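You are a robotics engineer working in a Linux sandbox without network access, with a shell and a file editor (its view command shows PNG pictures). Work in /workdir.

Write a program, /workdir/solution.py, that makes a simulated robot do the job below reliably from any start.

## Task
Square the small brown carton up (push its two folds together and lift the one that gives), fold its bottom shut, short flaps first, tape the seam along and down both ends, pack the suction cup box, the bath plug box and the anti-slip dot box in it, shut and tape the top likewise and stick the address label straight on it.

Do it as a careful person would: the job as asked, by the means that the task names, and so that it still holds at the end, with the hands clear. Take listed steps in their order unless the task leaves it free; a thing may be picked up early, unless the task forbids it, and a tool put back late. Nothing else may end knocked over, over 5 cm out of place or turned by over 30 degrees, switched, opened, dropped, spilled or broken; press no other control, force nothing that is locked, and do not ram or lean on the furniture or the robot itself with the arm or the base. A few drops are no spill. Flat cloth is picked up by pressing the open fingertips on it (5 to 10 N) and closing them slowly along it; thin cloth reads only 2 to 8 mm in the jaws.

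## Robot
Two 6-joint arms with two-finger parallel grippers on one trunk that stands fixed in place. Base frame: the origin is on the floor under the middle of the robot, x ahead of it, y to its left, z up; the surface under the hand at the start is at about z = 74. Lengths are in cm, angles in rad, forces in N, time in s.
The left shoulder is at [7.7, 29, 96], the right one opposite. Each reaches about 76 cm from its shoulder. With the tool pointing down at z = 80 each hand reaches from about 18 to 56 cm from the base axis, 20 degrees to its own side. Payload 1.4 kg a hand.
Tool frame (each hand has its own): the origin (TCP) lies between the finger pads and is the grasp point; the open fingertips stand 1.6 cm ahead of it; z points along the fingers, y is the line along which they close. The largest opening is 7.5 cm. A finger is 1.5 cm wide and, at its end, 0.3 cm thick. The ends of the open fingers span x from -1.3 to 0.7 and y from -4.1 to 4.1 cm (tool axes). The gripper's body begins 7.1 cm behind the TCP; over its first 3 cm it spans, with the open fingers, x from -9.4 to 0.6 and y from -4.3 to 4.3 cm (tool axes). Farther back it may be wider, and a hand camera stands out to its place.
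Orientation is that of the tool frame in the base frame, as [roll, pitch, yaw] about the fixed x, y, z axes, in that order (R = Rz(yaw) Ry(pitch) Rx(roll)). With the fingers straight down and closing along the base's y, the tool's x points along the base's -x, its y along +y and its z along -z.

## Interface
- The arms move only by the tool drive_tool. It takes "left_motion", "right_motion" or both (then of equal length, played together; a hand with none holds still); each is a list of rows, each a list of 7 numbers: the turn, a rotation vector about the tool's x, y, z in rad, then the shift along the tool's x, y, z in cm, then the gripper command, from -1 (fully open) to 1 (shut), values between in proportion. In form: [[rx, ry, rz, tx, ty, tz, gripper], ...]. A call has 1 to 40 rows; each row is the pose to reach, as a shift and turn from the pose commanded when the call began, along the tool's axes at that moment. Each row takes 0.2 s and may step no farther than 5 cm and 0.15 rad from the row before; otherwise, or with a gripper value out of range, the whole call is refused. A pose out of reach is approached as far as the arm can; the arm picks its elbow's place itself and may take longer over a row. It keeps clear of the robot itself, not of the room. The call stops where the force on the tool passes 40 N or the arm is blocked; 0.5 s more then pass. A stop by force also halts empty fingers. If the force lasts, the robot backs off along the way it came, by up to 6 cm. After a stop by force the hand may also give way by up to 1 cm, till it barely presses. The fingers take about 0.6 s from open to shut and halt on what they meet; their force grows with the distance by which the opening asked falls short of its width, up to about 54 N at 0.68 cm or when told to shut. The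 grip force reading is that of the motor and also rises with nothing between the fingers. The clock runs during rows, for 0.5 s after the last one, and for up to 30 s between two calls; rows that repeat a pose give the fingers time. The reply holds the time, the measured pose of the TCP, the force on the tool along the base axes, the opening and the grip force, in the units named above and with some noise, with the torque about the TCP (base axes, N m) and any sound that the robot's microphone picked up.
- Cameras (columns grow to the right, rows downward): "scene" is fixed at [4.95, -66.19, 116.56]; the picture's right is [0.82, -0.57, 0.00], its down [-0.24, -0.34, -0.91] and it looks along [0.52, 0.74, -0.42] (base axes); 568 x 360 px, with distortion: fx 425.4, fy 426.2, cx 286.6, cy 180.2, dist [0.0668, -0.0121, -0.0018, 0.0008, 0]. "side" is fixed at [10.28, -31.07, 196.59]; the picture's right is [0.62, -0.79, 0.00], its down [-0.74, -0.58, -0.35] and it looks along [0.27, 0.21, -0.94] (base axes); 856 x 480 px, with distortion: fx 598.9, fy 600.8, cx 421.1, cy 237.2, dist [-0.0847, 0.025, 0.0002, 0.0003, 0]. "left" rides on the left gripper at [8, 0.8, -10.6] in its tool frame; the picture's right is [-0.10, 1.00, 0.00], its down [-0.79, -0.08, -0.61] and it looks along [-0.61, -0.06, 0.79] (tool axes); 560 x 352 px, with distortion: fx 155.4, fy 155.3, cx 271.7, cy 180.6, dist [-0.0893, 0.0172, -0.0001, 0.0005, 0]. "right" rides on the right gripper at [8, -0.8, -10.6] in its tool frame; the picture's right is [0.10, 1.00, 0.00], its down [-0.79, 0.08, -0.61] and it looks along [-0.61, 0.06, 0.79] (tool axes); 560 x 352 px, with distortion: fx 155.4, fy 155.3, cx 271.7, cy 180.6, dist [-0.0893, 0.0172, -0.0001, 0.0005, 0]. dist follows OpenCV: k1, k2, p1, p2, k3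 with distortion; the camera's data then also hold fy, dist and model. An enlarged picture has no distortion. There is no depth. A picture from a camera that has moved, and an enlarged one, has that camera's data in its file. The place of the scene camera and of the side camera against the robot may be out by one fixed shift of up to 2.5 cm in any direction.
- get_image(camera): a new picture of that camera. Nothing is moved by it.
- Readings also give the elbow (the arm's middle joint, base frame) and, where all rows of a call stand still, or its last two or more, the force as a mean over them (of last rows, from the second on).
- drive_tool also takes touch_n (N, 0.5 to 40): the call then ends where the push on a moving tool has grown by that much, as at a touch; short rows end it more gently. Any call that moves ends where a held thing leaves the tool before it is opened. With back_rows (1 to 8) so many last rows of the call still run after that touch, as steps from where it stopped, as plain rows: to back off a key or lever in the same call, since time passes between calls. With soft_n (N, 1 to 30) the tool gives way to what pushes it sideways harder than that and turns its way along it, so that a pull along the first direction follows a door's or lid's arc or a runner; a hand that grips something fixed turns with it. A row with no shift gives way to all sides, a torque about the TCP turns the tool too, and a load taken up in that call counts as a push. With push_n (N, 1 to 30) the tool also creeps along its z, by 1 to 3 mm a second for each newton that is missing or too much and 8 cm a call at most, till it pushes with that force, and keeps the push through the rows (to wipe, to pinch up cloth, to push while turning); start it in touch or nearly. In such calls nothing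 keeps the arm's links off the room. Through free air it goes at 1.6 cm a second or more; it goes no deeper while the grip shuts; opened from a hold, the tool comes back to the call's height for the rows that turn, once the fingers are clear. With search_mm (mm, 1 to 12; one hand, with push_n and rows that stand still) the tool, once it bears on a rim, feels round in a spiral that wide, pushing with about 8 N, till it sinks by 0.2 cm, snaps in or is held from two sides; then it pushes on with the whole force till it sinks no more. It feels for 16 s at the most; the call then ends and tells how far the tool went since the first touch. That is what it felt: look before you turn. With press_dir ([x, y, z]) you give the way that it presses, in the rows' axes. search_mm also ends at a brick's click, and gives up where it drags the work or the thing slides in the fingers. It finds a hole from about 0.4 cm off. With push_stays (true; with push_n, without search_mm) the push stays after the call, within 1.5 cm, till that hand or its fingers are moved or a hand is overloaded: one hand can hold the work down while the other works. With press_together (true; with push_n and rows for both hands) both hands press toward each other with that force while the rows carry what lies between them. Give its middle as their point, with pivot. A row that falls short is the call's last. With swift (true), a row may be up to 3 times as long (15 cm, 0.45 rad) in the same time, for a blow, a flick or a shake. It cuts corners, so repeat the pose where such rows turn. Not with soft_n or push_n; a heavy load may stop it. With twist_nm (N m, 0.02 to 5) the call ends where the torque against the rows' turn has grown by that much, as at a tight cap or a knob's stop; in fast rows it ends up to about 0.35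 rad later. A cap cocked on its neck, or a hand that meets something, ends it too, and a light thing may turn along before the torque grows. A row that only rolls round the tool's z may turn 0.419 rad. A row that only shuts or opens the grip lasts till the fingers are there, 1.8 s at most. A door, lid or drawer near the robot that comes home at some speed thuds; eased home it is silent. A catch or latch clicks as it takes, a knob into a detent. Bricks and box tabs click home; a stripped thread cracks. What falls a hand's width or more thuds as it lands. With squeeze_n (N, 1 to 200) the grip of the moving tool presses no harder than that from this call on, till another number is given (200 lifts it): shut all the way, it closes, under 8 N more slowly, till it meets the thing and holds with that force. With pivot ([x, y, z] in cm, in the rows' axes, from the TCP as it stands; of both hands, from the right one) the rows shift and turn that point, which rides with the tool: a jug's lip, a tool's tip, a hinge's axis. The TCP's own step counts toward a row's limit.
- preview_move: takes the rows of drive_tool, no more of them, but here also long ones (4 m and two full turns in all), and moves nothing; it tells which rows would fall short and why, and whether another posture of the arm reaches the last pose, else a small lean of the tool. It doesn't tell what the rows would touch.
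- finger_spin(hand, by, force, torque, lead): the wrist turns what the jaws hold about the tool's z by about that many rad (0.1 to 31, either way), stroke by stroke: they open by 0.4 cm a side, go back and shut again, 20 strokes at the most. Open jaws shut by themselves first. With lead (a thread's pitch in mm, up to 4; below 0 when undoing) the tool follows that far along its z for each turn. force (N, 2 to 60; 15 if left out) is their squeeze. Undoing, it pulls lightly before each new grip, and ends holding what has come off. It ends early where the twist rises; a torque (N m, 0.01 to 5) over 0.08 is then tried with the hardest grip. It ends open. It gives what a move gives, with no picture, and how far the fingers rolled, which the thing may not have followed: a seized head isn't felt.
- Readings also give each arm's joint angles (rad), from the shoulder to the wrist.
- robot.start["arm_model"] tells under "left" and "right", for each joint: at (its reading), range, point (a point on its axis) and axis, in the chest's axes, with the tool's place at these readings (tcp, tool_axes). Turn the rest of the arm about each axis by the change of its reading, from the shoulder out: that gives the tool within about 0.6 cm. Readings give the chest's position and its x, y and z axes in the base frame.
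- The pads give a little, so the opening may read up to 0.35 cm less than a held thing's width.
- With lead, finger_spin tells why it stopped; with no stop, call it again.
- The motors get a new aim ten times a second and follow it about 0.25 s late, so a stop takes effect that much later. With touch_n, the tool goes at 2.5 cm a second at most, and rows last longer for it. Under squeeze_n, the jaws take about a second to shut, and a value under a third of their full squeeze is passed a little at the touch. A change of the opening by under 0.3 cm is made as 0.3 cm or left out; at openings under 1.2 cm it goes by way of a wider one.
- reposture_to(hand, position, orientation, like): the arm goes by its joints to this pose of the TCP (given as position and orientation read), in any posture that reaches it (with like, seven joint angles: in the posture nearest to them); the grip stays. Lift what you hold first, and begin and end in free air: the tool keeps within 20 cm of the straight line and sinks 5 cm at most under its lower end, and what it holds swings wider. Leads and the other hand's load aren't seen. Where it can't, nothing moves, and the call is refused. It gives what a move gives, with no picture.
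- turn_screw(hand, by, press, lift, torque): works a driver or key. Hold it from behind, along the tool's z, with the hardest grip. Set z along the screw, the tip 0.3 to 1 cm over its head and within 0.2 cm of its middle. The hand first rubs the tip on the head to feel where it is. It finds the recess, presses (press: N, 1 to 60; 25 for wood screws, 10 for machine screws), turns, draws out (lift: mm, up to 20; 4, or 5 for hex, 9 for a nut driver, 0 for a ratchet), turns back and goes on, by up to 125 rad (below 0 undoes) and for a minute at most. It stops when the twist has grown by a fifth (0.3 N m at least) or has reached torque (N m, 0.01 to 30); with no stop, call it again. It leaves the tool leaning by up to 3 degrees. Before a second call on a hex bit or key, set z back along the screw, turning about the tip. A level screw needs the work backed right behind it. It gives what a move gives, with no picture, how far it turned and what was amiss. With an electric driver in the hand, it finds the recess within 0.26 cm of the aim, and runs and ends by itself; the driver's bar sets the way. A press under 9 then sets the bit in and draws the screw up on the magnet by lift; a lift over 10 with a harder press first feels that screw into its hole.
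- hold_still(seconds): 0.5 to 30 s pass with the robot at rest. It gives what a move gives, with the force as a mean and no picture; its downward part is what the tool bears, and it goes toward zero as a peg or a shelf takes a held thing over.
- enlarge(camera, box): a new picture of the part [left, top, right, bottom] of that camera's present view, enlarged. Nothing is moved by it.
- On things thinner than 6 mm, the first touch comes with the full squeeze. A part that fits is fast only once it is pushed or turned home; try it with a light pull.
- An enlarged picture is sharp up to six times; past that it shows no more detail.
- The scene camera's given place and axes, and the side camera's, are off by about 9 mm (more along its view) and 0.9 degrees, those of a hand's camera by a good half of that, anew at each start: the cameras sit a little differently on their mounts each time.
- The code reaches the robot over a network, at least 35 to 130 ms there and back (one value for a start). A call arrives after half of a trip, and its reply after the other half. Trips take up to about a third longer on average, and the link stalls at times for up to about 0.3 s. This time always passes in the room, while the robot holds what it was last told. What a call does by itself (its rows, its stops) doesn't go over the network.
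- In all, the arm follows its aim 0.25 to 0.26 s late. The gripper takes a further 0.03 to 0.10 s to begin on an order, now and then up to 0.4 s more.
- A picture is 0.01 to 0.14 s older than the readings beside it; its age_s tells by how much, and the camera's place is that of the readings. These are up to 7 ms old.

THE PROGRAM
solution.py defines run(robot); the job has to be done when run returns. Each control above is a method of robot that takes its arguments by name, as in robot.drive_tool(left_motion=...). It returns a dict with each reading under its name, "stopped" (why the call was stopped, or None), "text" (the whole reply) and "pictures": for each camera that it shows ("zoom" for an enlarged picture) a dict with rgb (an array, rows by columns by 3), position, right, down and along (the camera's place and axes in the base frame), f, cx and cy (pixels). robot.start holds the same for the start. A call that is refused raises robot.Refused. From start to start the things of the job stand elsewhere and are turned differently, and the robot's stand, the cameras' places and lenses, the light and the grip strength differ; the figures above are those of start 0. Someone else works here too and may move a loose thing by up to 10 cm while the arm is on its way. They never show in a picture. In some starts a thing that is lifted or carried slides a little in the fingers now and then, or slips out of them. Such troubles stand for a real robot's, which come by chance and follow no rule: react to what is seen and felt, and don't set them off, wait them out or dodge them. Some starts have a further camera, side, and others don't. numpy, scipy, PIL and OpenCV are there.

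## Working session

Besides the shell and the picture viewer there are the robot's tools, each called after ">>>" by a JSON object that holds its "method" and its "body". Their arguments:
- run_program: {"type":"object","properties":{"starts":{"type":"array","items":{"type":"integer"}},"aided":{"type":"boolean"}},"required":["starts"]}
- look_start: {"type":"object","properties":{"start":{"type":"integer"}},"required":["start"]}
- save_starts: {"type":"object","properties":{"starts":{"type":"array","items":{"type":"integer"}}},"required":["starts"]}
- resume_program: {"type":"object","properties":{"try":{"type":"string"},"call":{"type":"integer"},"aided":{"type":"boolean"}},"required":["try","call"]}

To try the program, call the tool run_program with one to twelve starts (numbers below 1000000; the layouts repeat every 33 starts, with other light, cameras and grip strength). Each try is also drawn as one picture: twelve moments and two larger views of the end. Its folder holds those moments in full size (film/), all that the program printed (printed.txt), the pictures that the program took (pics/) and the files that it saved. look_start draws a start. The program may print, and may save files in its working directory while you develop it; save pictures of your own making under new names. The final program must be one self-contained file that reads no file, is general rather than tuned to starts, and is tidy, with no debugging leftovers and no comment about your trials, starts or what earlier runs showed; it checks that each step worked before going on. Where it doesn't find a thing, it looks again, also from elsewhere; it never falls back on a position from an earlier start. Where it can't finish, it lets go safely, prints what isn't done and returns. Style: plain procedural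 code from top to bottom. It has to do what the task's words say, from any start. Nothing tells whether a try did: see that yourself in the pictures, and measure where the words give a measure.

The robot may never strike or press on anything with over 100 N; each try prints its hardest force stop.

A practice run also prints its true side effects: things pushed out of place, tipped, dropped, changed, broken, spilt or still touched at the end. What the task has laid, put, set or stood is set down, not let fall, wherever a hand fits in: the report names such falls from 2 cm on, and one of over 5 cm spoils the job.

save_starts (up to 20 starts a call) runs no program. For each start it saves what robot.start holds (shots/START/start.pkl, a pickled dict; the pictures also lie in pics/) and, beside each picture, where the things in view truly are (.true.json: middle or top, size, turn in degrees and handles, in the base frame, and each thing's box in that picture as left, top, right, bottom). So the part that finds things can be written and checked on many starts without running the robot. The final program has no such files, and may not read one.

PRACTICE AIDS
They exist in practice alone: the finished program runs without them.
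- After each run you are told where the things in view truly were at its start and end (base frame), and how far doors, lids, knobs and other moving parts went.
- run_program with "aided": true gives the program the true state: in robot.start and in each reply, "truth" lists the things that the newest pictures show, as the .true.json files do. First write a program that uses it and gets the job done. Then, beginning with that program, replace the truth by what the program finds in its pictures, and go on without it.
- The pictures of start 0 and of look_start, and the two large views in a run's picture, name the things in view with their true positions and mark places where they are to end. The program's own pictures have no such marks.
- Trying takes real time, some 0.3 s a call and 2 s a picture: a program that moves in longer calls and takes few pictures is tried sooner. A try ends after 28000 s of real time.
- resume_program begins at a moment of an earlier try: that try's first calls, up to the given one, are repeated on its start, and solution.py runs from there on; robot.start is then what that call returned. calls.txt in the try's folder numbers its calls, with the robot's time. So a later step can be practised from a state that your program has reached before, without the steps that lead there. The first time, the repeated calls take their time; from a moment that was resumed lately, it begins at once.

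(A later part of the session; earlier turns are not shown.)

```bash
cd /workdir && cat src/60_tape.py src/65_pack.py src/80_job.py src/99_main.py
```

```text
# ---------------------------------------------------------------- taping
# The gun's foot: origin under the middle of the roll as it lies, x toward the nose, z along the roll's axis.

ROLLER, ROLLER_RADIUS = vec(10.55, -5.86, 2.9), 1.15
TAPE_DOWN = 5.0  # the tape goes so far down the ends
END = LONG / 2 + CARD + ROLLER_RADIUS
RUN = ((-END - 3.5, -TAPE_DOWN, 0), (-END, ROLLER_RADIUS, 0), (-3, ROLLER_RADIUS, 0), (2, ROLLER_RADIUS, -20), (8, ROLLER_RADIUS, -48),
       (END, 0, -48), (END, -TAPE_DOWN, -48), (END + 2, -TAPE_DOWN, -25), (END + 7, -TAPE_DOWN, -18))  # the roller's places and the gun's tilt
CENTRE_OF_WEIGHT, GUN_WEIGHT, HANDLE_WIDE = vec(-1.5, -1, 2.9), 4.5, 2.1
GUN_BALLS = np.array([(10.4, -5.6, z, 1.3) for z in (-1.4, 1.4)] + [(8, -4.3, z, 1.6) for z in (-1.2, 1.2)] + [(5.5, -3, 0, 2.7)]
                     + [(3.4 * cos(a), 3.4 * sin(a), z, 2.1) for a in range(0, 360, 45) for z in (-0.8, 0.8)]
                     + [(x, -2.8, 0, 1.8) for x in (-8, -11, -14, -17)]) + (0, 0, 2.9, 0)


def gun_shape(numbers):
    G = on_table(numbers, 2.9)
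    roll = ring(shifted(G, UP * 0.12), 3.7, 5.35, 4.7, "tape") + ring(shifted(G, UP * 2.5), 0, 3.7, 0.1, "steel blue")
    handle = block(G @ frame(None, (-12.37, -2.7, 0)), (12.85, 1.85, 3), "steel blue")
    return roll + [handle, (*handle[:2], ""), block(G, (10, 10, 5.8)), block(G @ frame(None, (7, -3.8, 0)), (9.5, 6.5, 5.8))]


def gun_grip(way, lean, x=-8.0):
    """Tool pose on the gun's handle; the hand's camera is over the roll (way 1) or away from it (way -1)."""
    return tool((x, -2.8, 2.4), (sin(lean), 0, -cos(lean)), (way, 0, 0))


WORKING_GRIP = gun_grip(1, 10)
GUN_LOAD = outline("gun", inv(WORKING_GRIP))


def shift_gun(robot, places):
    keys = [key for key in product((1, -1), range(-20, 71, 10), (-8.5, -11, -14, -17)) if handle_room(gun_grip(*key)) > 0.3]
    shift(robot, "gun", [("right", gun_grip(way, lean, x), (x + 8.5) / 2 - abs(lean - 15) / 60) for way, lean, x in keys], places)


def handle_room(grip):
    """How far the open fingers of a grip stay from the gun's roll."""
    fingers = FINGER_BALLS.copy()
    fingers[:, 1] = (fingers[:, 1] + 3) * FINGER_SIDES
    points = at(grip, fingers[:, :3])
    return (np.maximum(np.linalg.norm(points[:, :2], axis=1) - 5.4, points[:, 2] - 5.5) - fingers[:, 3]).min()


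def gun_fits(place, far):
    """How far the lying gun stays from other things and within the table's edges."""
    return min(distances(outline("gun", on_table(place)), far).min(), over_table(place) - 6)


def fetch_gun(robot):
    """Take the gun in the grip for taping; if it lies wrong for that, turn it on the table first."""
    look(robot, "gun")
    far, beside_it, lying = room("gun"), room("gun", "table"), numbers_of("gun")
    if grip_room("right", "gun", lying, WORKING_GRIP, far) < 0.4:
        places = []
        for place in map(np.array, product(range(12, 64, 3), range(-66, 0, 3), range(-90, 151, 10))):
            from_carton = np.hypot(*(numbers_of("carton")[:2] - place[:2]))
            if from_carton > 22 and over_table(place) > 7 and grip_room("right", "gun", place, WORKING_GRIP, far) > 0.7 and gun_fits(place, beside_it) > 1.2:
                way = np.linalg.norm(vec(*(place - lying)[:2], wrap(place[2] - lying[2]) / 5))
                places.append((place, min(gun_fits(place, beside_it), 3.0) / 2 + min(from_carton, 32) / 6 - way / 20))
        shift_gun(robot, places)
    take(robot, "right", "gun", WORKING_GRIP)


def return_gun(robot):
    """Lay the gun back where it was at first."""
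    look(robot, "gun")
    far, home = room("gun", "table"), S["gun's place"]
    for _ in range(3):
        off = numbers_of("gun") - home
        if np.hypot(*off[:2]) < 2.5 and abs(wrap(off[2])) < 14:
            return
        offs = [vec(*off) for off in product((0, -1, 1), (0, -1, 1), (0, -8, 8))]
        shift_gun(robot, [(home + off, min(2.0, gun_fits(home + off, far)) - np.linalg.norm(off / vec(1, 1, 8)) / 3) for off in offs])
    raise Failed("the gun is not back in its place")


def seam_frame(C):
    """Origin in the middle of the shut flaps, x along the seam to the left, z up."""
    along = C[:3, 1] * np.sign(C[1, 1])
    return frame(turn(UP, yaw_of(along)), at(C, (0, 0, (HIGH + CARD) / 2)))


def rolling(B, along, height, tilt):
    """The gun with its roller's axis at a place in the seam's frame; tilt 0 has the nose down, more has it forward."""
    x, y = vec(sin(tilt), 0, -cos(tilt)), vec(-cos(tilt), 0, -sin(tilt))
    R = np.column_stack([x, y, cross(x, y)])
    return B @ frame(R, vec(along, 0, height) - R @ ROLLER)


def straddle(B, hold, height):
    along, lean, sign = hold
    return B @ tool((along, 0, height), (-sin(lean), 0, -cos(lean)), (sign, 0, 0), TIP)


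def plan_straddle(B, near):
    """The worth and the hold of the best way for the left hand to keep both flaps shut while the tape is begun."""
    far, options = fixtures("gun"), [(-9.0, None)]
    gun = balls("right", rolling(B, 0, ROLLER_RADIUS, 0) @ WORKING_GRIP, 2.2, GUN_LOAD)
    for hold in product((6, 8), range(0, 51, 10), (1, -1)):
        spare = min(margin("left", straddle(B, hold, 7), far, near, 7.5), margin("left", straddle(B, hold, 0), far, None, 5))
        if spare > 0:
            options.append((min(spare, 1.5, between(gun, balls("left", straddle(B, hold, 0), 5)) / 2) - hold[1] / 100, hold))
    return max(options)


def taping_room(C, theta):
    """The room to spare for both hands while a seam is taped."""
    B, far, near = seam_frame(C), fixtures("gun"), packed(carton_blocks(C, theta, [90] * 4))
    spare = min(margin("right", rolling(B, *key) @ WORKING_GRIP, far, None, 2.2, load=GUN_LOAD) for key in RUN)
    return spare if spare < 0 else min(spare, plan_straddle(B, near)[0], plan_beside(B, near)[0])


def beside(B, hold, height):
    """The left hand's two fingertips on the far flap, clear of the gun's lane."""
    along, out, sign, splay, lean = hold
    return B @ tool((along, -out, height), (-sin(lean), sin(splay) * cos(lean), -cos(splay) * cos(lean)), (0, sign, 0), TIP)


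def plan_beside(B, near):
    """The room to spare and the hold beside the lane that keeps farthest from the gun's run and the room."""
    far, options = fixtures("gun"), []
    right = np.vstack([balls("right", rolling(B, *key) @ WORKING_GRIP, 2.2, GUN_LOAD) for key in RUN[2:]])
    for hold in [(along, out, sign, splay, lean) for along in (0, 3, 6) for out in (5, 6) for sign in (1, -1) for splay in (15, 30, 45) for lean in (0, 15, 30, 45)]:
        T = beside(B, hold, 0)
        spare = margin("left", T, far, near, 0.0)
        if spare > 0.3:
            spare = min(spare + 0.5, margin("left", beside(B, hold, 4), far, near, 0.0) + 0.5, between(right, balls("left", T, 0.0)), 2.0)
            options.append((spare - hold[1] / 3 - (hold[3] + hold[4]) / 100, spare, hold))
    return max(options, default=(0, -9, None))[1:]


def hold_flaps(robot):
    """Press both long flaps shut with the left hand; gives its hold."""
    B = seam_frame(carton()[0])
    hold = plan_straddle(B, packed(carton_blocks(*carton(), [90] * 4)))[1]
    log("! straddle", hold, float(taping_room(*carton())))  #DEV
    if hold is None:
        raise Failed("the seam is out of reach")
    travel(robot, "left", straddle(B, hold, 7), OPEN)
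    confirm(robot, "carton")
    B, sprung = seam_frame(carton()[0]), numbers_of("carton").copy()
    move(robot, "left", straddle(B, hold, 4), bearing("left", straddle(B, hold, 2.5), -UP * 8), cm=1)
    aside = B[:3, 1] * at(inv(B) @ S["pose"]["left"], TIP)[1]
    drive(robot, {"left": line(S["aim"]["left"], bearing("left", straddle(B, hold, 0), -UP * 15 - 2 * aside), least=8)}, {"left": gap_command(4.8)})
    log("  straddle at", at(inv(B) @ S["pose"]["left"], TIP))  #DEV
    numbers_of("carton")[LONG_FLAPS] = 90
    look(robot, "carton", [carton_but(FLAPS.start + side, 45) for side in (FAR, NEAR)], free=())
    if numbers_of("carton")[LONG_FLAPS].min() < 70:
        move(robot, "left", straddle(B, hold, 1), straddle(B, hold, 8))
        numbers_of("carton")[:] = sprung
        raise Failed("the long flaps do not shut")
    return hold


def run_gun(robot, hold):
    """Run the gun up the right end, along the seam and down the left end, while the left hand holds the carton.

    Tells by the sounds whether the tape came off in one piece."""
    r, B = ROLLER_RADIUS, seam_frame(carton()[0])
    S["B"] = B  #DEV
    second_hold = plan_beside(B, packed(carton_blocks(*carton(), [90] * 4)))[1]
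    if second_hold is None:
        raise Failed("the seam is out of reach")

    def roll(*keys, cm=1.0):
        """Take the roller through places along and above the seam, each with a tilt and the forces there; gives where it has got to."""
        move(robot, "right", *[carrying("right", rolling(B, *key[:3]), B[:3, 0] * key[3] + UP * key[4], ROLLER) for key in keys], cm=cm, rad=0.08)
        gun_state(robot, keys[-1])  #DEV
        return at(inv(B) @ S["pose"]["right"] @ inv(grip_of("right")), ROLLER)

    def tear_off(along, tilt):
        S["heard"].clear()
        for height in (6, 10, 14):
            roll((along, height, tilt, 0, 0), cm=2)
            if "snap" in S["heard"]:
                break

    def give_up(reason):
        roll((-END - 3.5, 0, 0, 0, 0))
        tear_off(-END - 3.5, 0)
        move(robot, "left", straddle(B, hold, 1), straddle(B, hold, 8))
        numbers_of("carton")[LONG_FLAPS] = 55
        raise Failed(reason)

    travel(robot, "right", carrying("right", rolling(B, *RUN[0])))
    see_grip(robot, "right")
    checkpoint(robot, "ready%d" % S["lower flaps"])  #DEV
    sag = np.clip(-TAPE_DOWN - roll((-END - 1, -TAPE_DOWN, 0, 0, 0))[2], -1, 1)
    S["heard"].clear()
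    roll((-END, sag - TAPE_DOWN, 0, 7, 0))
    S["heard"] = [sound for sound in S["heard"] if sound == "rip"]
    on_wall = roll((-END, -3, 0, 6, 1), (-END, -1.5, 0, 3, 0))[0]
    if "rip" not in S["heard"]:
        give_up("the tape does not catch")
    for pull in range(16):
        along, _, height = roll((-END, -0.3, 0, 2.5, pull))
        if height > 0.6 * r and along > on_wall + 0.55 or height > 1.8 * r:
            break
    if roll((r + 0.7 - END, r, 0, 1 + pull / 2, -3), (3 - END, r, 0, 2, -7), (-3, r, 0, 2, -7))[0] < -8:
        give_up("the roller does not get over the edge")
    snap(robot, "top", at(B, (-8, 0, -3)), 14)  #DEV
    move(robot, "left", straddle(B, hold, 1), straddle(B, hold, 7))
    travel(robot, "left", beside(B, second_hold, 4), SHUT)
    move(robot, "left", beside(B, second_hold, 0), bearing("left", beside(B, second_hold, 0), -UP * 12), cm=1)
    roll((2, r, -20, 0, -7), (8, r, -48, 0, -7))
    roll((END - 2, r, -48, 0, -6), (END - 1, r, -48, 0, -4))
    for pull in range(12):
        if roll((END - 0.5, r, -48, pull, -4))[2] < 0.4:
            break
    move(robot, "left", bearing("left", beside(B, second_hold, 0), -UP * 15 + B[:3, 0] * 3))
    roll((END + 0.3, -0.8, -48, 0, 0), (END, -1.2, -48, -2, 0), (END, -2, -48, -6, -1), cm=0.7)
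    for pull in range(0, 12, 2):
        if roll((END, -TAPE_DOWN, -48, -6, -pull), cm=0.7)[2] < 0.3 - TAPE_DOWN:
            break
    snap(robot, "down", at(B, (8, 0, 0)), 25)  #DEV
    whole = "rip" in S["heard"] and "snap" not in S["heard"]
    roll((END + 0.5, -TAPE_DOWN, -48, 0, 0))
    roll(*[(END + 0.8 + (tilt + 48) / 22, -TAPE_DOWN, tilt, 0, 0) for tilt in (-38, -28, -18)], (*RUN[-1], 0, 0))
    tear_off(END + 7, -10)
    move(robot, "left", beside(B, second_hold, 0), beside(B, second_hold, 4))
    return whole


def tape_seam(robot):
    whole = run_gun(robot, hold_flaps(robot))
    set_down(robot, "right", S["held"]["right"]["numbers"])
    look(robot, "carton", [carton_but(LONG_FLAPS, angles) for angles in ((55, 55), (90, 55), (55, 90))])
    lane = at(seam_frame(carton()[0]), [(x, y, 0.2) for x in range(-10, 11) for y in (-0.8, 0.8)])
    if not whole or numbers_of("carton")[LONG_FLAPS].min() < 75 or max(shows(robot, "tape", lane), default=1) < 0.5:
        raise Failed("the tape does not hold the seam")
# ---------------------------------------------------------------- packing
# The short flaps swing deep into the carton's ends, so the highest box is pushed to the middle of the near wall, the others go along the far one.

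PACKING = {  # how far across and along the carton a box lies, the hand's tilt toward the arm, and the grip's place and lean along the box
    "suction cup box": (-0.8, 0.0, 7, 0.3, 4), "bath plug box": (4.1, 7.1, 22, -3.0, 21), "anti-slip dot box": (3.9, -4.4, 18, 4.5, 7)}


def packing_grip(name, sign):
    return box_grip(name, sign, *PACKING[name][3:], 0)


def stowing(C, hand, name, way):
    """A box's foot on its way in: over the carton, inside it, over its place and there."""
    (across, along, tilt, _, _), out = PACKING[name], np.sign(C[:3, 0] @ (C[:3, 3] - ARM_BASE[hand]))
    raised = GOODS[name][1][1] / 2 * sin(abs(tilt))
    steps = ((0, 0.7 * along, 19, 0), (0, 0.75 * along, 7, 0), (across, along, 4.8 - 3 * raised, tilt), (across, along, raised + 0.2, tilt))
    return [C @ frame(turn((0, -out, 0), tilt) @ turn(UP, 90 * way), (out * x, way * y, z + 1.5 * CARD - HIGH / 2)) for x, y, z, tilt in steps]


def plan_stowing(C):
    """The room to spare for the hand that reaches best into the carton, that hand, and the end that its camera is to face."""
    far, near, options = fixtures(), packed(carton_blocks(C, 90)), []
    for hand, way in product(HANDS, (1, -1)):
        poses = [F @ packing_grip(name, 1) for name in PACKING for F in stowing(C, hand, name, way)]
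        spare = min(margin(hand, T, far) for T in poses)
        options.append((min([spare] + [margin(hand, T, far, near, 5.0, FINGERS) + 1 for T in poses if spare > 0]), hand, way))
    return max(options)


def packing_hold(hand, name, place, far):
    """The room to spare for taking a box from a place into the carton, and the way round that gives it."""
    return max((grip_room(hand, name, place, packing_grip(name, sign), far), sign) for sign in (1, -1))


def in_carton(name):
    return (np.abs(at(inv(carton()[0]), on_table(numbers_of(name))[:3, 3])[:2]) < (WIDE / 2, LONG / 2)).all()


def lower_box(robot, hand, poses):
    """Take a held box down to the carton's floor; gives the way back."""
    for _ in range(3):
        look(robot, "carton", free=[other(hand)])
        see_grip(robot, hand)
        *way_in, place = poses()
        move(robot, hand, *way_in, cm=1.5)
        settle(robot, hand, way_in[-1], 0.3)
        sag = S["aim"][hand][:3, 3] - way_in[-1][:3, 3]
        move(robot, hand, shifted(place, sag), bearing(hand, shifted(place, sag), -UP * 3), cm=1.0)
        log("  lowered", (S["pose"][hand] - place)[:3, 3]); boxes_state(robot)  #DEV
        if S["pose"][hand][2, 3] < place[2, 3] + 1.2:
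            move(robot, hand, shifted(place, sag))
            return [shifted(place, sag + UP * 4)] + way_in[1::-1]
        move(robot, hand, *way_in[::-1], cm=1.5)
    raise Failed("the box does not reach the carton's floor")


def nudge_box(robot, hand, name, way):
    """Push the box that was just let go against the near wall with the shut fingers."""
    C, (_, wide, high) = carton()[0], GOODS[name][1]
    T, out = stowing(C, hand, name, way)[-1] @ packing_grip(name, 1), C[:3, 0] * np.sign(C[:3, 0] @ (C[:3, 3] - ARM_BASE[hand]))

    def tips(across, height):
        return tip_at(C[:3, 3] + out * across + C[:3, 1] * 0.8 * way + UP * (high + height + 1.5 * CARD - HIGH / 2), T[:3, :3])

    behind = (at(S["pose"][hand], TIP) - C[:3, 3]) @ out + wide / 2 + 1.3
    move(robot, hand, shifted(S["aim"][hand], UP * 0.5), tips(0, 2), grip=SHUT, cm=0.5)
    settle(robot, hand, tips(behind, 1.5), 0.3)
    move(robot, hand, shifted(S["aim"][hand], -UP * 3.3), tips(wide + 0.4 - WIDE / 2, -1.8), cm=0.8)
    boxes_state(robot)  #DEV
    move(robot, hand, tips(0, -1), tips(0, 3), cm=1.5)


def pack_box(robot, name):
    look(robot, name, free=() if in_carton(name) else HANDS)
    if not in_carton(name):
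        make_workable(robot, PACKING_NEEDS)
        (_, hand, way), far = plan_stowing(carton()[0]), room(name)
        if packing_hold(hand, name, numbers_of(name), far)[0] < 0.5:
            pass_box(robot, name, lambda place: max(0, packing_hold(hand, name, place, far)[0] - 1))
        sign = packing_hold(hand, name, numbers_of(name), far)[1]
        take(robot, hand, name, packing_grip(name, sign))

        def poses():
            return [F @ frame(turn(UP, 90 - 90 * sign)) @ grip_of(hand) for F in stowing(carton()[0], hand, name, way)]

        make_way(robot, hand, *poses())
        travel(robot, hand, poses()[0])
        way_out = lower_box(robot, hand, poses)
        release(robot, hand, GOODS[name][1][1] + 0.8)
        move(robot, hand, way_out[0], cm=1)
        if PACKING[name][0] < 0:
            nudge_box(robot, hand, name, way)
        move(robot, hand, *way_out[1:], cm=2)
        look(robot, name, free=())
        if not in_carton(name):
            raise Failed("the %s is not in the carton" % name)
    del S["things"][name]
    snap(robot, "in", cams=HANDS); boxes_state(robot)  #DEV
# ---------------------------------------------------------------- the job
# Each kind of work on the standing carton has a function that tells how much room there is to spare for it.

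BEST_PLACE = vec(42, -8, 46)  # x, y and turn of a standing carton that both arms reach most easily


def short_flap_room(C, theta):
    return plan_short_flaps(C, theta)[0] + 0.3


def closing_room(C, theta):
    spare = taping_room(C, theta)
    return spare if spare < 0 else min(spare, plan_long_flaps(C, theta)[0] + 0.3)


def packing_room(C, _):
    return plan_stowing(C)[0]


PACKING_NEEDS = [packing_room, short_flap_room, closing_room]


def work_places(needs):
    """The best few places for the standing carton, with a liking each that grows with the count of coming needs met."""
    theta, others, found = np.clip(carton()[1], 86, 110), fixtures("table"), []
    places = [vec(*place) for place in product(range(32, 57, 2), range(-22, 29, 2), range(4, 71, 6))]
    places.sort(key=lambda place: np.linalg.norm((place - BEST_PLACE) / vec(1, 1.5, 3)))
    for count in range(len(needs), 0, -1):
        fitting = []
        for place in places:
            if len(fitting) < 10 and over_table(place) > 8.5 and all(np.abs((place - known) / vec(1, 1, 3)).sum() > 3 for known, liking in fitting if liking > 2 * count - 1.4):
                C = resting(place, STANDING, theta)
                spare = min(1.0, (over_table(place) - 8) / 3, (carton_clearance(C, theta, others) - 1) / 2)
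                for need in needs[:count][::-1]:
                    spare = min(spare, need(C, theta)) if spare > 0.1 else 0
                fitting += [(place, 2 * (count - 1 + spare))] * int(spare > 0.1)
        found += fitting
    log("! places", len(found), *["%s %.1f" % f for f in sorted(found, key=lambda pair: -pair[1])[:2]])  #DEV
    return sorted(found, key=lambda pair: -pair[1])


def make_workable(robot, needs):
    """Stand the carton where the first of its coming needs is met, and if possible the others."""
    look(robot, "carton")
    for least in (0, -0.2, -0.3, -0.3):
        C, theta = carton()
        if C[2, 2] > 0.5 and over_table(C[:3, 3]) > 6 and needs[0](C, theta) > least:
            return
        places = work_places(needs)
        if not places:
            raise Failed("there is no place for the carton")
        (slide_carton if C[2, 2] > 0.5 and numbers_of("carton")[LONG_FLAPS].max() > 33 else carry_by_flap)(robot, places)
    raise Failed("the carton does not stand within reach")


def shut_short_flaps(robot):
    make_workable(robot, [short_flap_room, closing_room])
    fold_short_flaps(robot)


def shut_long_flaps(robot):
    make_workable(robot, [closing_room])
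    fold_long_flaps(robot)


def tape(robot):
    if "right" not in S["held"]:
        make_workable(robot, [taping_room])
        fetch_gun(robot)
    tape_seam(robot)


def lay_down(robot):
    """Lay the carton on its side once its bottom is taped."""
    if not S["lower flaps"]:
        S["lower flaps"], numbers_of("carton")[THETA:] = 90, (180 - carton()[1], 0, 0, 0, 0, UPSIDE_DOWN)
    look(robot, "carton")
    if carton()[0][2, 2] < -0.5:
        topple_carton(robot, work_places(PACKING_NEEDS))
    if carton()[0][2, 2] < -0.5:
        raise Failed("the carton fell back")


def clear_hands(robot):
    for hand in HANDS:
        free_hand(robot, hand)


def steps():
    """The job's steps: what each does, its function and that function's arguments."""
    def shutting(end):
        return [("fold the short %s flaps" % end, shut_short_flaps), ("fold the long %s flaps" % end, shut_long_flaps), ("tape the %s" % end, tape)]

    return [("find the things", survey), ("square the carton up", square_up), *shutting("bottom"), ("turn the carton over", lay_down),
            *[("pack the %s" % name, pack_box, name) for name in PACKING], *shutting("top"),
            ("put the tape gun back", return_gun), ("take the label", take_label), ("stick the label on", stick_label), ("take the hands clear", clear_hands)]


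def free_hand(robot, hand):
    if hand in S["held"] and lost(hand):
        release(robot, hand, 7.5)
    withdraw(robot, hand)
    if hand in S["held"]:
        set_down(robot, hand, S["held"][hand]["numbers"])
    park(robot, hand, standing(other(hand)))


def recover(robot):
    """Get the hands empty and clear after a step went wrong, and see how that left the carton."""
    for action in (lambda: free_hand(robot, "right"), lambda: free_hand(robot, "left"), lambda: look(robot, "carton", carton_guesses())):
        try:
            action()
        except (Failed, robot.Refused) as trouble:
            print("Could not get clear: %s." % trouble)
            log("!! recover", trouble)  #DEV


def carry_out(robot, todo):
    """Do the steps in turn, each with a few tries; gives those that are left."""
    for done, (title, step, *arguments) in enumerate(todo):
        begin_step(robot, title)  #DEV
        for _ in range(4):
            try:
                step(robot, *arguments)
                break
            except (Failed, robot.Refused) as trouble:
                print("Could not %s: %s." % (title, trouble))
                log("!! FAILED", title, trouble)  #DEV
                recover(robot)
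        else:
            return todo[done:]
    return []
def run(robot):
    begin(robot)
    left_over = carry_out(robot, steps())
    print("Not done: %s." % "; ".join(step[0] for step in left_over) if left_over else "The carton is packed, taped and labelled.")
```

```bash
cd /workdir && cat src/30_sight.py | sed -n 1,320p
```

```text
# ---------------------------------------------------------------- seeing
# A thing is a set of coloured blocks that depends on a few numbers; these are fitted to the edges in the pictures.

COLOURS = {  # hue, its spread, least and most saturation, in the plane of log(red / green) and log(blue / green)
    "card": (304.5, 14, 0.2, 0.56), "tape": (301, 11, 0.54, 2.0), "yellow": (283, 9, 0.5, 2.0), "brown": (303, 22, 0.17, 2.0),
    "green": (220, 25, 0.3, 2.0), "blue": (158, 13, 0.35, 2.0), "steel blue": (136, 12, 0.35, 2.0)}
CAMERA_SPREAD = (np.repeat((0.7, 1.5), 3), vec(0.35, 0.35, 0.35, 0.1, 0.1, 0.12, 0.3, 0.8, 1.5, 3.5, 1.4, 2.5, 0.35, 0.35, 0.25))  # fixed, on a hand
VIEW_SPREAD = (np.repeat((0.03, 0.05), 3), np.repeat((0.4, 0.15), 3))
FINGER_RIM = ((0.6, 4.12, 1.2), (0.6, 4.18, 0.5), (0.6, 4.36, -0.5), (0.6, 4.6, -1.5), (0.6, 5.02, -2.5), (0.6, 5.46, -3.5), (0.6, 5.86, -4.5),
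              (0.4, 3.75, 1.2), (-0.6, 3.75, 0.5), (-1.5, 3.75, -0.5), (-2.2, 3.75, -1.5), (-2.9, 3.75, -2.5), (-3.5, 3.75, -3.5))
CORNERS = np.array([(x, y, z) for x in (-1, 1) for y in (-1, 1) for z in (-1, 1)], float)
EDGES = [(i, j) for i in range(8) for j in range(i) if np.abs(CORNERS[i] - CORNERS[j]).sum() == 2]


def likeness(colours, kind):
    """From 0 to 1, how well white-balanced colours match a kind."""
    logs = np.log(colours + 0.05)
    red, blue, light = logs[..., 0] - logs[..., 1], logs[..., 2] - logs[..., 1], colours.mean(axis=-1)
    saturation = np.hypot(red, blue)
    if kind in COLOURS:
        hue, spread, least, most = COLOURS[kind]
        off = np.abs(wrap(np.degrees(np.arctan2(blue, red)) - hue))
        return np.clip(np.minimum(2 - 1.5 * off / spread, 0.5 + np.minimum(saturation - least, most - saturation) / 0.1), 0, 1)
    if kind == "dark":
        return np.clip(2.5 - light / 0.18, 0, 1)
    grey = np.clip(2.5 - saturation / 0.08, 0, 1)
    return grey * np.clip(light / 0.2 - 2.2 if kind == "white" else np.minimum(light / 0.1 - 3, (blue - red) / 0.06 + 1.3), 0, 1)


def painted_over(rgb):
    """The picture with the print on the small boxes covered in their own colours."""
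    plain = np.ptp(np.log(rgb + 0.05), axis=2) < 0.6
    for kind, _ in GOODS.values():
        like = (likeness(rgb, kind) > 0.4).astype(np.uint8)
        for outline in cv2.findContours(cv2.dilate(like, np.ones((5, 5))), cv2.RETR_EXTERNAL, cv2.CHAIN_APPROX_SIMPLE)[0]:
            if cv2.contourArea(outline) > 80:
                hull = cv2.erode(cv2.fillConvexPoly(0 * like, cv2.convexHull(outline), 1), np.ones((5, 5))) > 0
                if like[hull].sum() > 0.25 * hull.sum():
                    rgb[hull & plain & (like == 0)] = np.median(rgb[hull & (like > 0)], axis=0)
    return rgb


def make_view(camera, picture):
    """A picture with its white balanced, its camera's data and the arms as they stood."""
    rgb = cv2.GaussianBlur(np.asarray(picture["rgb"], np.float32), (0, 0), 0.7)
    some = rgb[::4, ::4].reshape(-1, 3)
    greys = some[(np.ptp(np.log(some + 8), axis=1) < 0.3) & (some.max(axis=1) < 250)]
    white = np.median(greys[greys.sum(axis=1) >= np.percentile(greys.sum(axis=1), 65)], axis=0) if len(greys) else vec(140, 140, 140)
    axes = Rotation.from_matrix(np.column_stack([picture[axis] for axis in ("right", "down", "along")])).as_matrix()
    view = dict(camera=camera, rgb=painted_over((rgb / white).astype(np.float32)), mount=frame(axes, picture["position"]), numbers=np.zeros(6),
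                focus=vec(picture["f"], picture.get("fy", picture["f"])), middle=vec(picture["cx"], picture["cy"]),
                lens=np.asarray(picture.get("dist", np.zeros(5)), float))
    if camera in HANDS:
        view.update(mount=inv(S["read"][camera]) @ view["mount"], joints=joints(camera, S["read"][camera], AS_READ))
    S["cameras"].setdefault(camera, dict(numbers=np.zeros(15 if camera in HANDS else 6), seat=np.zeros(3)))
    view["T"] = camera_pose(view)
    view["hidden"] = arms_in(view)
    return view


def nudge(numbers):
    """The pose for a turn in degrees and a shift."""
    return frame(cv2.Rodrigues(np.radians(numbers[:3]))[0], numbers[3:6])


def camera_pose(view, numbers=None):
    """A camera's numbers are the error of its mount and, for a hand's camera, its arm's joint offsets and shift."""
    camera = S["cameras"][view["camera"]]
    numbers = camera["numbers"] if numbers is None else numbers
    T = view["mount"] @ frame(None, camera["seat"]) @ nudge(numbers) @ nudge(view["numbers"])
    if view["camera"] in HANDS:
        return arm_chain(view["camera"], view["joints"], skew_for(view["camera"], numbers[6:12], numbers[12:]))[0] @ T
    return T


def project(view, points):
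    """Pixels of points; those behind the camera or far outside its view get a place well off the picture."""
    d = at(inv(view["T"]), points)
    depth = np.maximum(d[..., 2], 1e-3)
    x, y = d[..., 0] / depth, d[..., 1] / depth
    k1, k2, p1, p2, k3 = view["lens"]
    r = np.minimum(x * x + y * y, 9.0)
    scale = 1 + r * (k1 + r * (k2 + r * k3)) if view["camera"] in HANDS else 1 + np.minimum(r, 1) * (k1 + np.minimum(r, 1) * k2)
    bent = np.stack([x * scale + 2 * p1 * x * y + p2 * (r + 2 * x * x), y * scale + p1 * (r + 2 * y * y) + 2 * p2 * x * y], axis=-1)
    return np.clip(bent * view["focus"] + view["middle"], -5e3, 5e3)


def arms_in(view):
    """Mask of the picture where the robot and what it holds may be."""
    mask = np.zeros(view["rgb"].shape[:2], np.uint8)
    eye, circle = view["T"][:3, 3], np.array([(cos(a), sin(a)) for a in range(0, 360, 30)])
    for hand in HANDS:
        own, B = hand == view["camera"], standing(hand)
        shoulder, elbow = arm_chain(hand, reached(hand, S["pose"][hand]))[1][:2]
        B = np.vstack([B] + [np.r_[shoulder + (elbow - shoulder) * t, 4.5] for t in (0, 0.25, 0.5)])
        groups = [np.arange(0, FINGERS, 2), np.arange(1, FINGERS, 2)] + [[i] for i in range(FINGERS, len(B))]
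        for group in groups:
            outline = []
            for ball in B[group]:
                to = ball[:3] - eye
                radius = ball[3] + (0.4 if own else 1.2)
                if to @ view["T"][:3, 2] > 2 * radius and not (own and np.linalg.norm(to) < 10.5 and len(group) == 1):
                    side = unit(cross(to, view["T"][:3, 1]))
                    outline.append(project(view, ball[:3] + radius * circle @ np.array([side, unit(cross(to, side))])))
            if outline:
                cv2.fillConvexPoly(mask, cv2.convexHull(np.vstack(outline).astype(np.int32)), 1)
    return mask


def colours_at(view, pixels):
    """Colours at pixels, and whether each of these lies in the picture and is not hidden by the robot."""
    flat = pixels.reshape(-1, 2).astype(np.float32)
    flat = np.vstack([flat, np.zeros((-len(flat) % 256, 2), np.float32)]).reshape(-1, 256, 2)
    count = pixels[..., 0].size
    colours = cv2.remap(view["rgb"], flat, None, cv2.INTER_LINEAR, borderMode=cv2.BORDER_REPLICATE).reshape(-1, 3)[:count]
    hidden = cv2.remap(view["hidden"], flat, None, cv2.INTER_NEAREST, borderValue=1).ravel()[:count]
    return colours.reshape(*pixels.shape[:-1], 3), hidden.reshape(pixels.shape[:-1]) == 0


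def seat_camera(hand, views):
    """Find how a hand's camera is shifted on its mount from the rims of the open fingers in its pictures."""
    own = [view for view in views if view["camera"] == hand]
    lightest = dict(own[0], rgb=np.minimum(np.max([view["rgb"] for view in own], axis=0), 0.6), hidden=0 * own[0]["hidden"], T=own[0]["mount"])
    for step in (0.2, 0.04):
        shifts, contrast = S["cameras"][hand]["seat"] + step * np.array(list(product(range(-8, 9), range(-8, 9), range(-14, 15)))), 0
        for (x, y, z), side in product(FINGER_RIM, (1, -1)):
            pixels, out = project(lightest, vec(x, side * y, z) - shifts @ lightest["T"][:3, :3].T), vec(2 * side * np.sign(y - 4), 0)
            contrast += (colours_at(lightest, pixels + out)[0] - colours_at(lightest, pixels - out)[0]).sum(axis=1)
        S["cameras"][hand]["seat"] = shifts[contrast.argmax()]
    for view in own:
        view["T"] = camera_pose(view)


def first_hit(eye, points, blocks):
    """For the rays from the eye through points: the first block met (-1 for none), its distance and its face's normal."""
    R, p, half = blocks
    rays = (points - eye) / np.linalg.norm(points - eye, axis=1)[:, None]
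    origin, way = np.einsum("bi,bij->bj", eye - p, R)[:, None], rays @ R + 1e-12
    middle, width = -origin / way, half[:, None] / np.abs(way)
    enter, leave = (middle - width).max(axis=2), (middle + width).min(axis=2)
    enter = np.where((enter < leave) & (enter > 0), enter, np.inf)
    which, each = enter.argmin(axis=0), np.arange(len(points))
    distance, face = enter[which, each], (middle - width)[which, each].argmax(axis=1)
    return np.where(np.isfinite(distance), which, -1), distance, R[which, :, face]


def coloured(name, numbers=None):
    return [part for part in parts_of(name, numbers) if part[2]]


def edge_points(parts):
    """Points on the blocks' edges: the block of each, and its place and its edge's direction in that block's frame."""
    owners, places, ways = [], [], []
    for index, (_, half, _) in enumerate(parts):
        for i, j in EDGES:
            a, b = CORNERS[i] * half, CORNERS[j] * half
            length = np.abs(a - b).sum()
            count = int(min(length / 1.3, 4 * math.sqrt(length) - 2) + 0.3)
            places += [(a + (b - a) * (k + 0.5) / count) / half for k in range(count)]
            owners += [index] * count
            ways += [(b - a) / length] * count
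    return np.array(owners), np.array(places), np.array(ways)


def placed(parts, owners, places):
    R, p, half = packed(parts)
    return np.einsum("nij,nj->ni", R[owners], places * half[owners]) + p[owners]


def find_edges(view, parts, samples, others, reach):
    """Look across a thing's visible edges for their place in a picture, up to `reach` pixels away.

    Gives the samples used, their normals in the picture, where along these the edges lie, and a weight for each."""
    owners, places, ways = samples
    eye, P = camera_pose(view)[:3, 3], placed(parts, owners, places)
    across = np.cross(np.einsum("nij,nj->ni", packed(parts)[0][owners], ways), P - eye)
    distance = np.linalg.norm(P - eye, axis=1)
    across *= (distance / view["focus"][0] / (np.linalg.norm(across, axis=1) + 1e-9))[:, None]
    blocks, use = packed(parts + others), np.flatnonzero(colours_at(view, project(view, P))[1])
    (a, far_a, face_a), (b, far_b, face_b) = (first_hit(eye, P[use] + across[use] * side, blocks) for side in (0.4, -0.4))
    flip = far_b < far_a
    inner, outer = np.where(flip, b, a), np.where(flip, a, b)
    seen = (inner >= 0) & (inner < len(parts)) & (np.abs(np.minimum(far_a, far_b) - distance[use]) < 0.45)
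    across[use[~flip]] *= -1
    use, inner, outer, near, far = use[seen], inner[seen], outer[seen], np.minimum(far_a, far_b)[seen], np.maximum(far_a, far_b)[seen]
    kinds = np.array([kind for _, _, kind in parts + others] + [""])
    beyond, far_beyond, face_beyond = first_hit(eye, P[use] + across[use] * 2.5, blocks)
    _, _, face_within = first_hit(eye, P[use] - across[use] * 2.5, blocks)
    outline = (kinds[outer] != kinds[inner]) & (kinds[beyond] != kinds[inner])
    crease = (kinds[beyond] == kinds[inner]) & (np.abs((face_beyond * face_within).sum(axis=1)) < 0.8) & (np.abs((face_a * face_b).sum(axis=1)) < 0.8)[seen]
    step = (kinds[outer] == kinds[inner]) & (kinds[beyond] == kinds[inner]) & (far - near > 2)
    use, inner, outline = (v[outline | crease | step] for v in (use, inner, outline))
    if not len(use):
        return use, np.zeros((0, 2)), np.zeros(0), np.zeros(0), outline
    pixels = project(view, P[use])
    tangents = project(view, P[use] + 0.02 * np.einsum("nij,nj->ni", packed(parts)[0][owners[use]], ways[use])) - pixels
    tangents /= np.linalg.norm(tangents, axis=1)[:, None] + 1e-12
    normals = tangents[:, ::-1] * vec(1, -1)
    normals *= np.sign((normals * (project(view, P[use] + across[use]) - pixels)).sum(axis=1))[:, None]
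    offsets = np.arange(-reach - 3, reach + 4)
    colours, shown = colours_at(view, pixels[:, None, None] + normals[:, None, None] * offsets[:, None, None] + tangents[:, None, None] * vec(-1.5, 0, 1.5)[:, None])
    colours, shown = colours.mean(axis=2), shown.all(axis=2)
    like = np.zeros(shown.shape)
    for kind in set(kinds[inner]):
        like[kinds[inner] == kind] = likeness(colours[kinds[inner] == kind], kind)
    contrast = np.linalg.norm(np.sqrt(colours[:, 2:]) - np.sqrt(colours[:, :-2]), axis=2)
    before, here, after = contrast[:, 1:-3], contrast[:, 2:-2], contrast[:, 3:-1]
    inside, outside = np.maximum(like[:, :-6], like[:, 1:-5]), like[:, 6:]
    worth = here / (here + 0.05) * (here >= before) * (here > after) * (here > 0.015) * shown[:, :-6] * shown[:, 6:]
    worth *= np.where(outline[:, None], inside * (1 - 0.85 * outside), 0.4 * inside * outside)
    best = (worth / (1 + (offsets[3:-3] / reach) ** 2)).argmax(axis=1)
    each = np.arange(len(use))
    before, here, after = before[each, best], here[each, best], after[each, best]
    found = offsets[3:-3][best] + 0.5 * (before - after) / np.minimum(before - 2 * here + after, -1e-6)
    return use, normals, (normals * pixels).sum(axis=1) + found, worth[each, best], outline


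def camera_slopes(view):
    """How a view's own numbers would have to change to stand in for each of its camera's."""
    numbers = S["cameras"][view["camera"]]["numbers"]
    steps = [inv(view["T"]) @ camera_pose(view, numbers + 0.01 * axis) for axis in np.eye(len(numbers))]
    return np.array([np.r_[np.degrees([D[2, 1], D[0, 2], D[1, 0]]), D[:3, 3]] for D in steps]).T / 0.01


def fit(views, spreads, reaches=(14, 9, 6, 4, 3), calibrate=False):
    """Adjust things, each within about its spread, and the views' errors to the edges in the pictures.

    Each thing is left with the doubt in its numbers, the count of its outline's points in view and the share of them found."""
    things, cameras = S["things"], sorted({view["camera"] for view in views}) if calibrate else []
    owners = [things[name] for name in spreads] + views + [S["cameras"][camera] for camera in cameras]
    starts = np.cumsum([0] + [len(owner["numbers"]) for owner in owners])
    columns = {id(owner): slice(a, b) for owner, a, b in zip(owners, starts, starts[1:])}
    expected = np.r_[np.concatenate([numbers_of(name) for name in spreads]), np.zeros(starts[-1] - starts[len(spreads)])]
    spread = 1e-4 + np.concatenate(list(spreads.values()) + [VIEW_SPREAD[view["camera"] in HANDS] for view in views]
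                                   + [CAMERA_SPREAD[camera in HANDS] for camera in cameras])
    samples = {name: edge_points(coloured(name)) for name in spreads}
    for reach in reaches:
        parts, rows, misses, weights = {name: coloured(name) for name in things}, [], [], []
        for name in spreads:
            P, found_count, count = placed(parts[name], *samples[name][:2]), 0, 0
            slopes = np.stack([placed(coloured(name, numbers_of(name) + 0.01 * axis), *samples[name][:2]) - P for axis in np.eye(len(spreads[name]))], 2) / 0.01
            others = [part for key, more in parts.items() if key != name for part in more]
            for view in views:
                use, normals, found, worth, outline = find_edges(view, parts[name], samples[name], others, reach)
                here = (normals * project(view, P[use])).sum(axis=1)
                pull = np.column_stack([((normals * project(view, P[use] + 0.01 * axis)).sum(axis=1) - here) / 0.01 for axis in np.eye(3)])
                row, own_pull = np.zeros((len(use), starts[-1])), pull @ view["T"][:3, :3]
                row[:, columns[id(things[name])]] = np.einsum("ni,nij->nj", pull, slopes[use])
                row[:, columns[id(view)]] = -np.hstack([np.radians(np.cross(at(inv(view["T"]), P[use]), own_pull)), own_pull])
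                if calibrate:
                    row[:, columns[id(S["cameras"][view["camera"]])]] = row[:, columns[id(view)]] @ camera_slopes(view)
                blur = np.hypot(1, 0.12 * np.linalg.norm(pull, axis=1))
                rows, misses, weights = rows + [row / blur[:, None]], misses + [(found - here) / blur], weights + [worth]
                found_count, count = found_count + ((np.abs(found - here) < 2 * blur) & (worth > 0.15))[outline].sum(), count + outline.sum()
            things[name].update(count=count, share=found_count / max(count, 1))
        J, miss, weight = np.vstack(rows), np.concatenate(misses), np.concatenate(weights)
        now, step = np.concatenate([owner["numbers"] for owner in owners]), np.zeros(starts[-1])
        for scale in (0.6, 0.4, 0.25, 0.2, 0.2):
            w = weight / (1 + ((miss - J @ step) / (scale * reach)) ** 2) ** 2 / (reach / 2.5) ** 2
            normal = (J.T * w) @ J + np.diag(spread ** -2.0)
            step = np.linalg.solve(normal, (J.T * w) @ miss + (expected - now) / spread ** 2)
        doubt = np.sqrt(np.diag(np.linalg.inv(normal)))
        for owner in owners:
            owner.update(numbers=(now + step)[columns[id(owner)]], doubt=doubt[columns[id(owner)]])
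        for view in views:
            view["T"] = camera_pose(view)


def colour_map(views, kind, points):
    """How far the views agree that points have a colour."""
    total, count = 0.0, 0.3
    for view in views:
        colours, shown = colours_at(view, project(view, points))
        away = np.linalg.norm(points - view["T"][:3, 3], axis=-1)
        weight = shown * np.clip(view["focus"][0] * (view["T"][2, 3] - TABLE) / away ** 2 / 2, 0.05, 1)
        total, count = total + weight * likeness(colours, kind), count + weight
    return total / count


def marks(parts):
    """For each colour of some blocks, points just within their rims and just outside, with the weight of each."""
    found = {}
    for kind in {kind for _, _, kind in parts if kind}:
        alike, rims = [part for part in parts if part[2] == kind], {1: [], -1: []}
        band = np.clip(0.2 * max(half[:2].min() for _, half, _ in alike), 0.7, 2.5)
        for (T, half, _), sign in product(alike, rims):
            a, b = np.maximum(half[:2] - sign * band, 0.1)
            xs, ys = (np.linspace(-end, end, 2 + int(end / band / 1.5)) for end in (a, b))
            heights = (-half[2], half[2]) if half[2] > 1 else (half[2],)
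            rims[sign] += list(at(T, list(product(xs, (-b, b), heights)) + list(product((-a, a), ys[1:-1], heights))))
        inner, outer = (np.array(rim)[np.unique(np.round(np.array(rim) / band / 2), axis=0, return_index=True)[1]] for rim in rims.values())
        outer = outer[distances(np.c_[outer, np.zeros(len(outer))], packed(alike)) > 0.6 * band]
        found[kind] = np.vstack([inner, outer]), np.r_[np.full(len(inner), 1 / len(inner)), np.full(len(outer), -1 / len(outer))]
    return found


def search(views, parts, middle, reach, yaws, taken=None):
    """The likeliest few x, y and turn, within reach of a place and outside what is taken, for blocks that are given at zero."""
    wanted = marks(parts)
    rim = int(max(np.linalg.norm(points[:, :2], axis=1).max() for points, _ in wanted.values())) + 2
    grid = np.stack(np.meshgrid(*[np.arange(-reach - rim, reach + rim + 1.0)] * 2, [0.0], indexing="ij"), -1)[:, :, 0] + (*middle[:2], 0)
    scores = np.zeros((len(yaws), 2 * reach + 1, 2 * reach + 1))
    if taken:
        places = grid[rim:-rim, rim:-rim].reshape(-1, 3) + UP * (TABLE + 0.6)
        scores -= ((distances(np.c_[places, np.ones(len(places))], taken) < 0) | (over_table(places) < 0)).reshape(scores.shape[1:])
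    for kind, (points, weights) in wanted.items():
        heights = (2 * points[:, 2]).round() / 2
        maps = {height: colour_map(views, kind, grid + UP * height) for height in set(heights)}
        for score, yaw in zip(scores, yaws):
            for (x, y, _), height, weight in zip((points @ turn(UP, yaw).T + rim).round().astype(int), heights, weights / len(wanted)):
                score += weight * maps[height][x:x + 2 * reach + 1, y:y + 2 * reach + 1]
    found = []
    for _ in range(6):
        k, x, y = np.unravel_index(scores.argmax(), scores.shape)
        found.append((scores[k, x, y], vec(middle[0] + x - reach, middle[1] + y - reach, yaws[k])))
        scores[np.abs(np.subtract(yaws, yaws[k])) < 25, max(0, x - 2):x + 3, max(0, y - 2):y + 3] = -1
    return found
```

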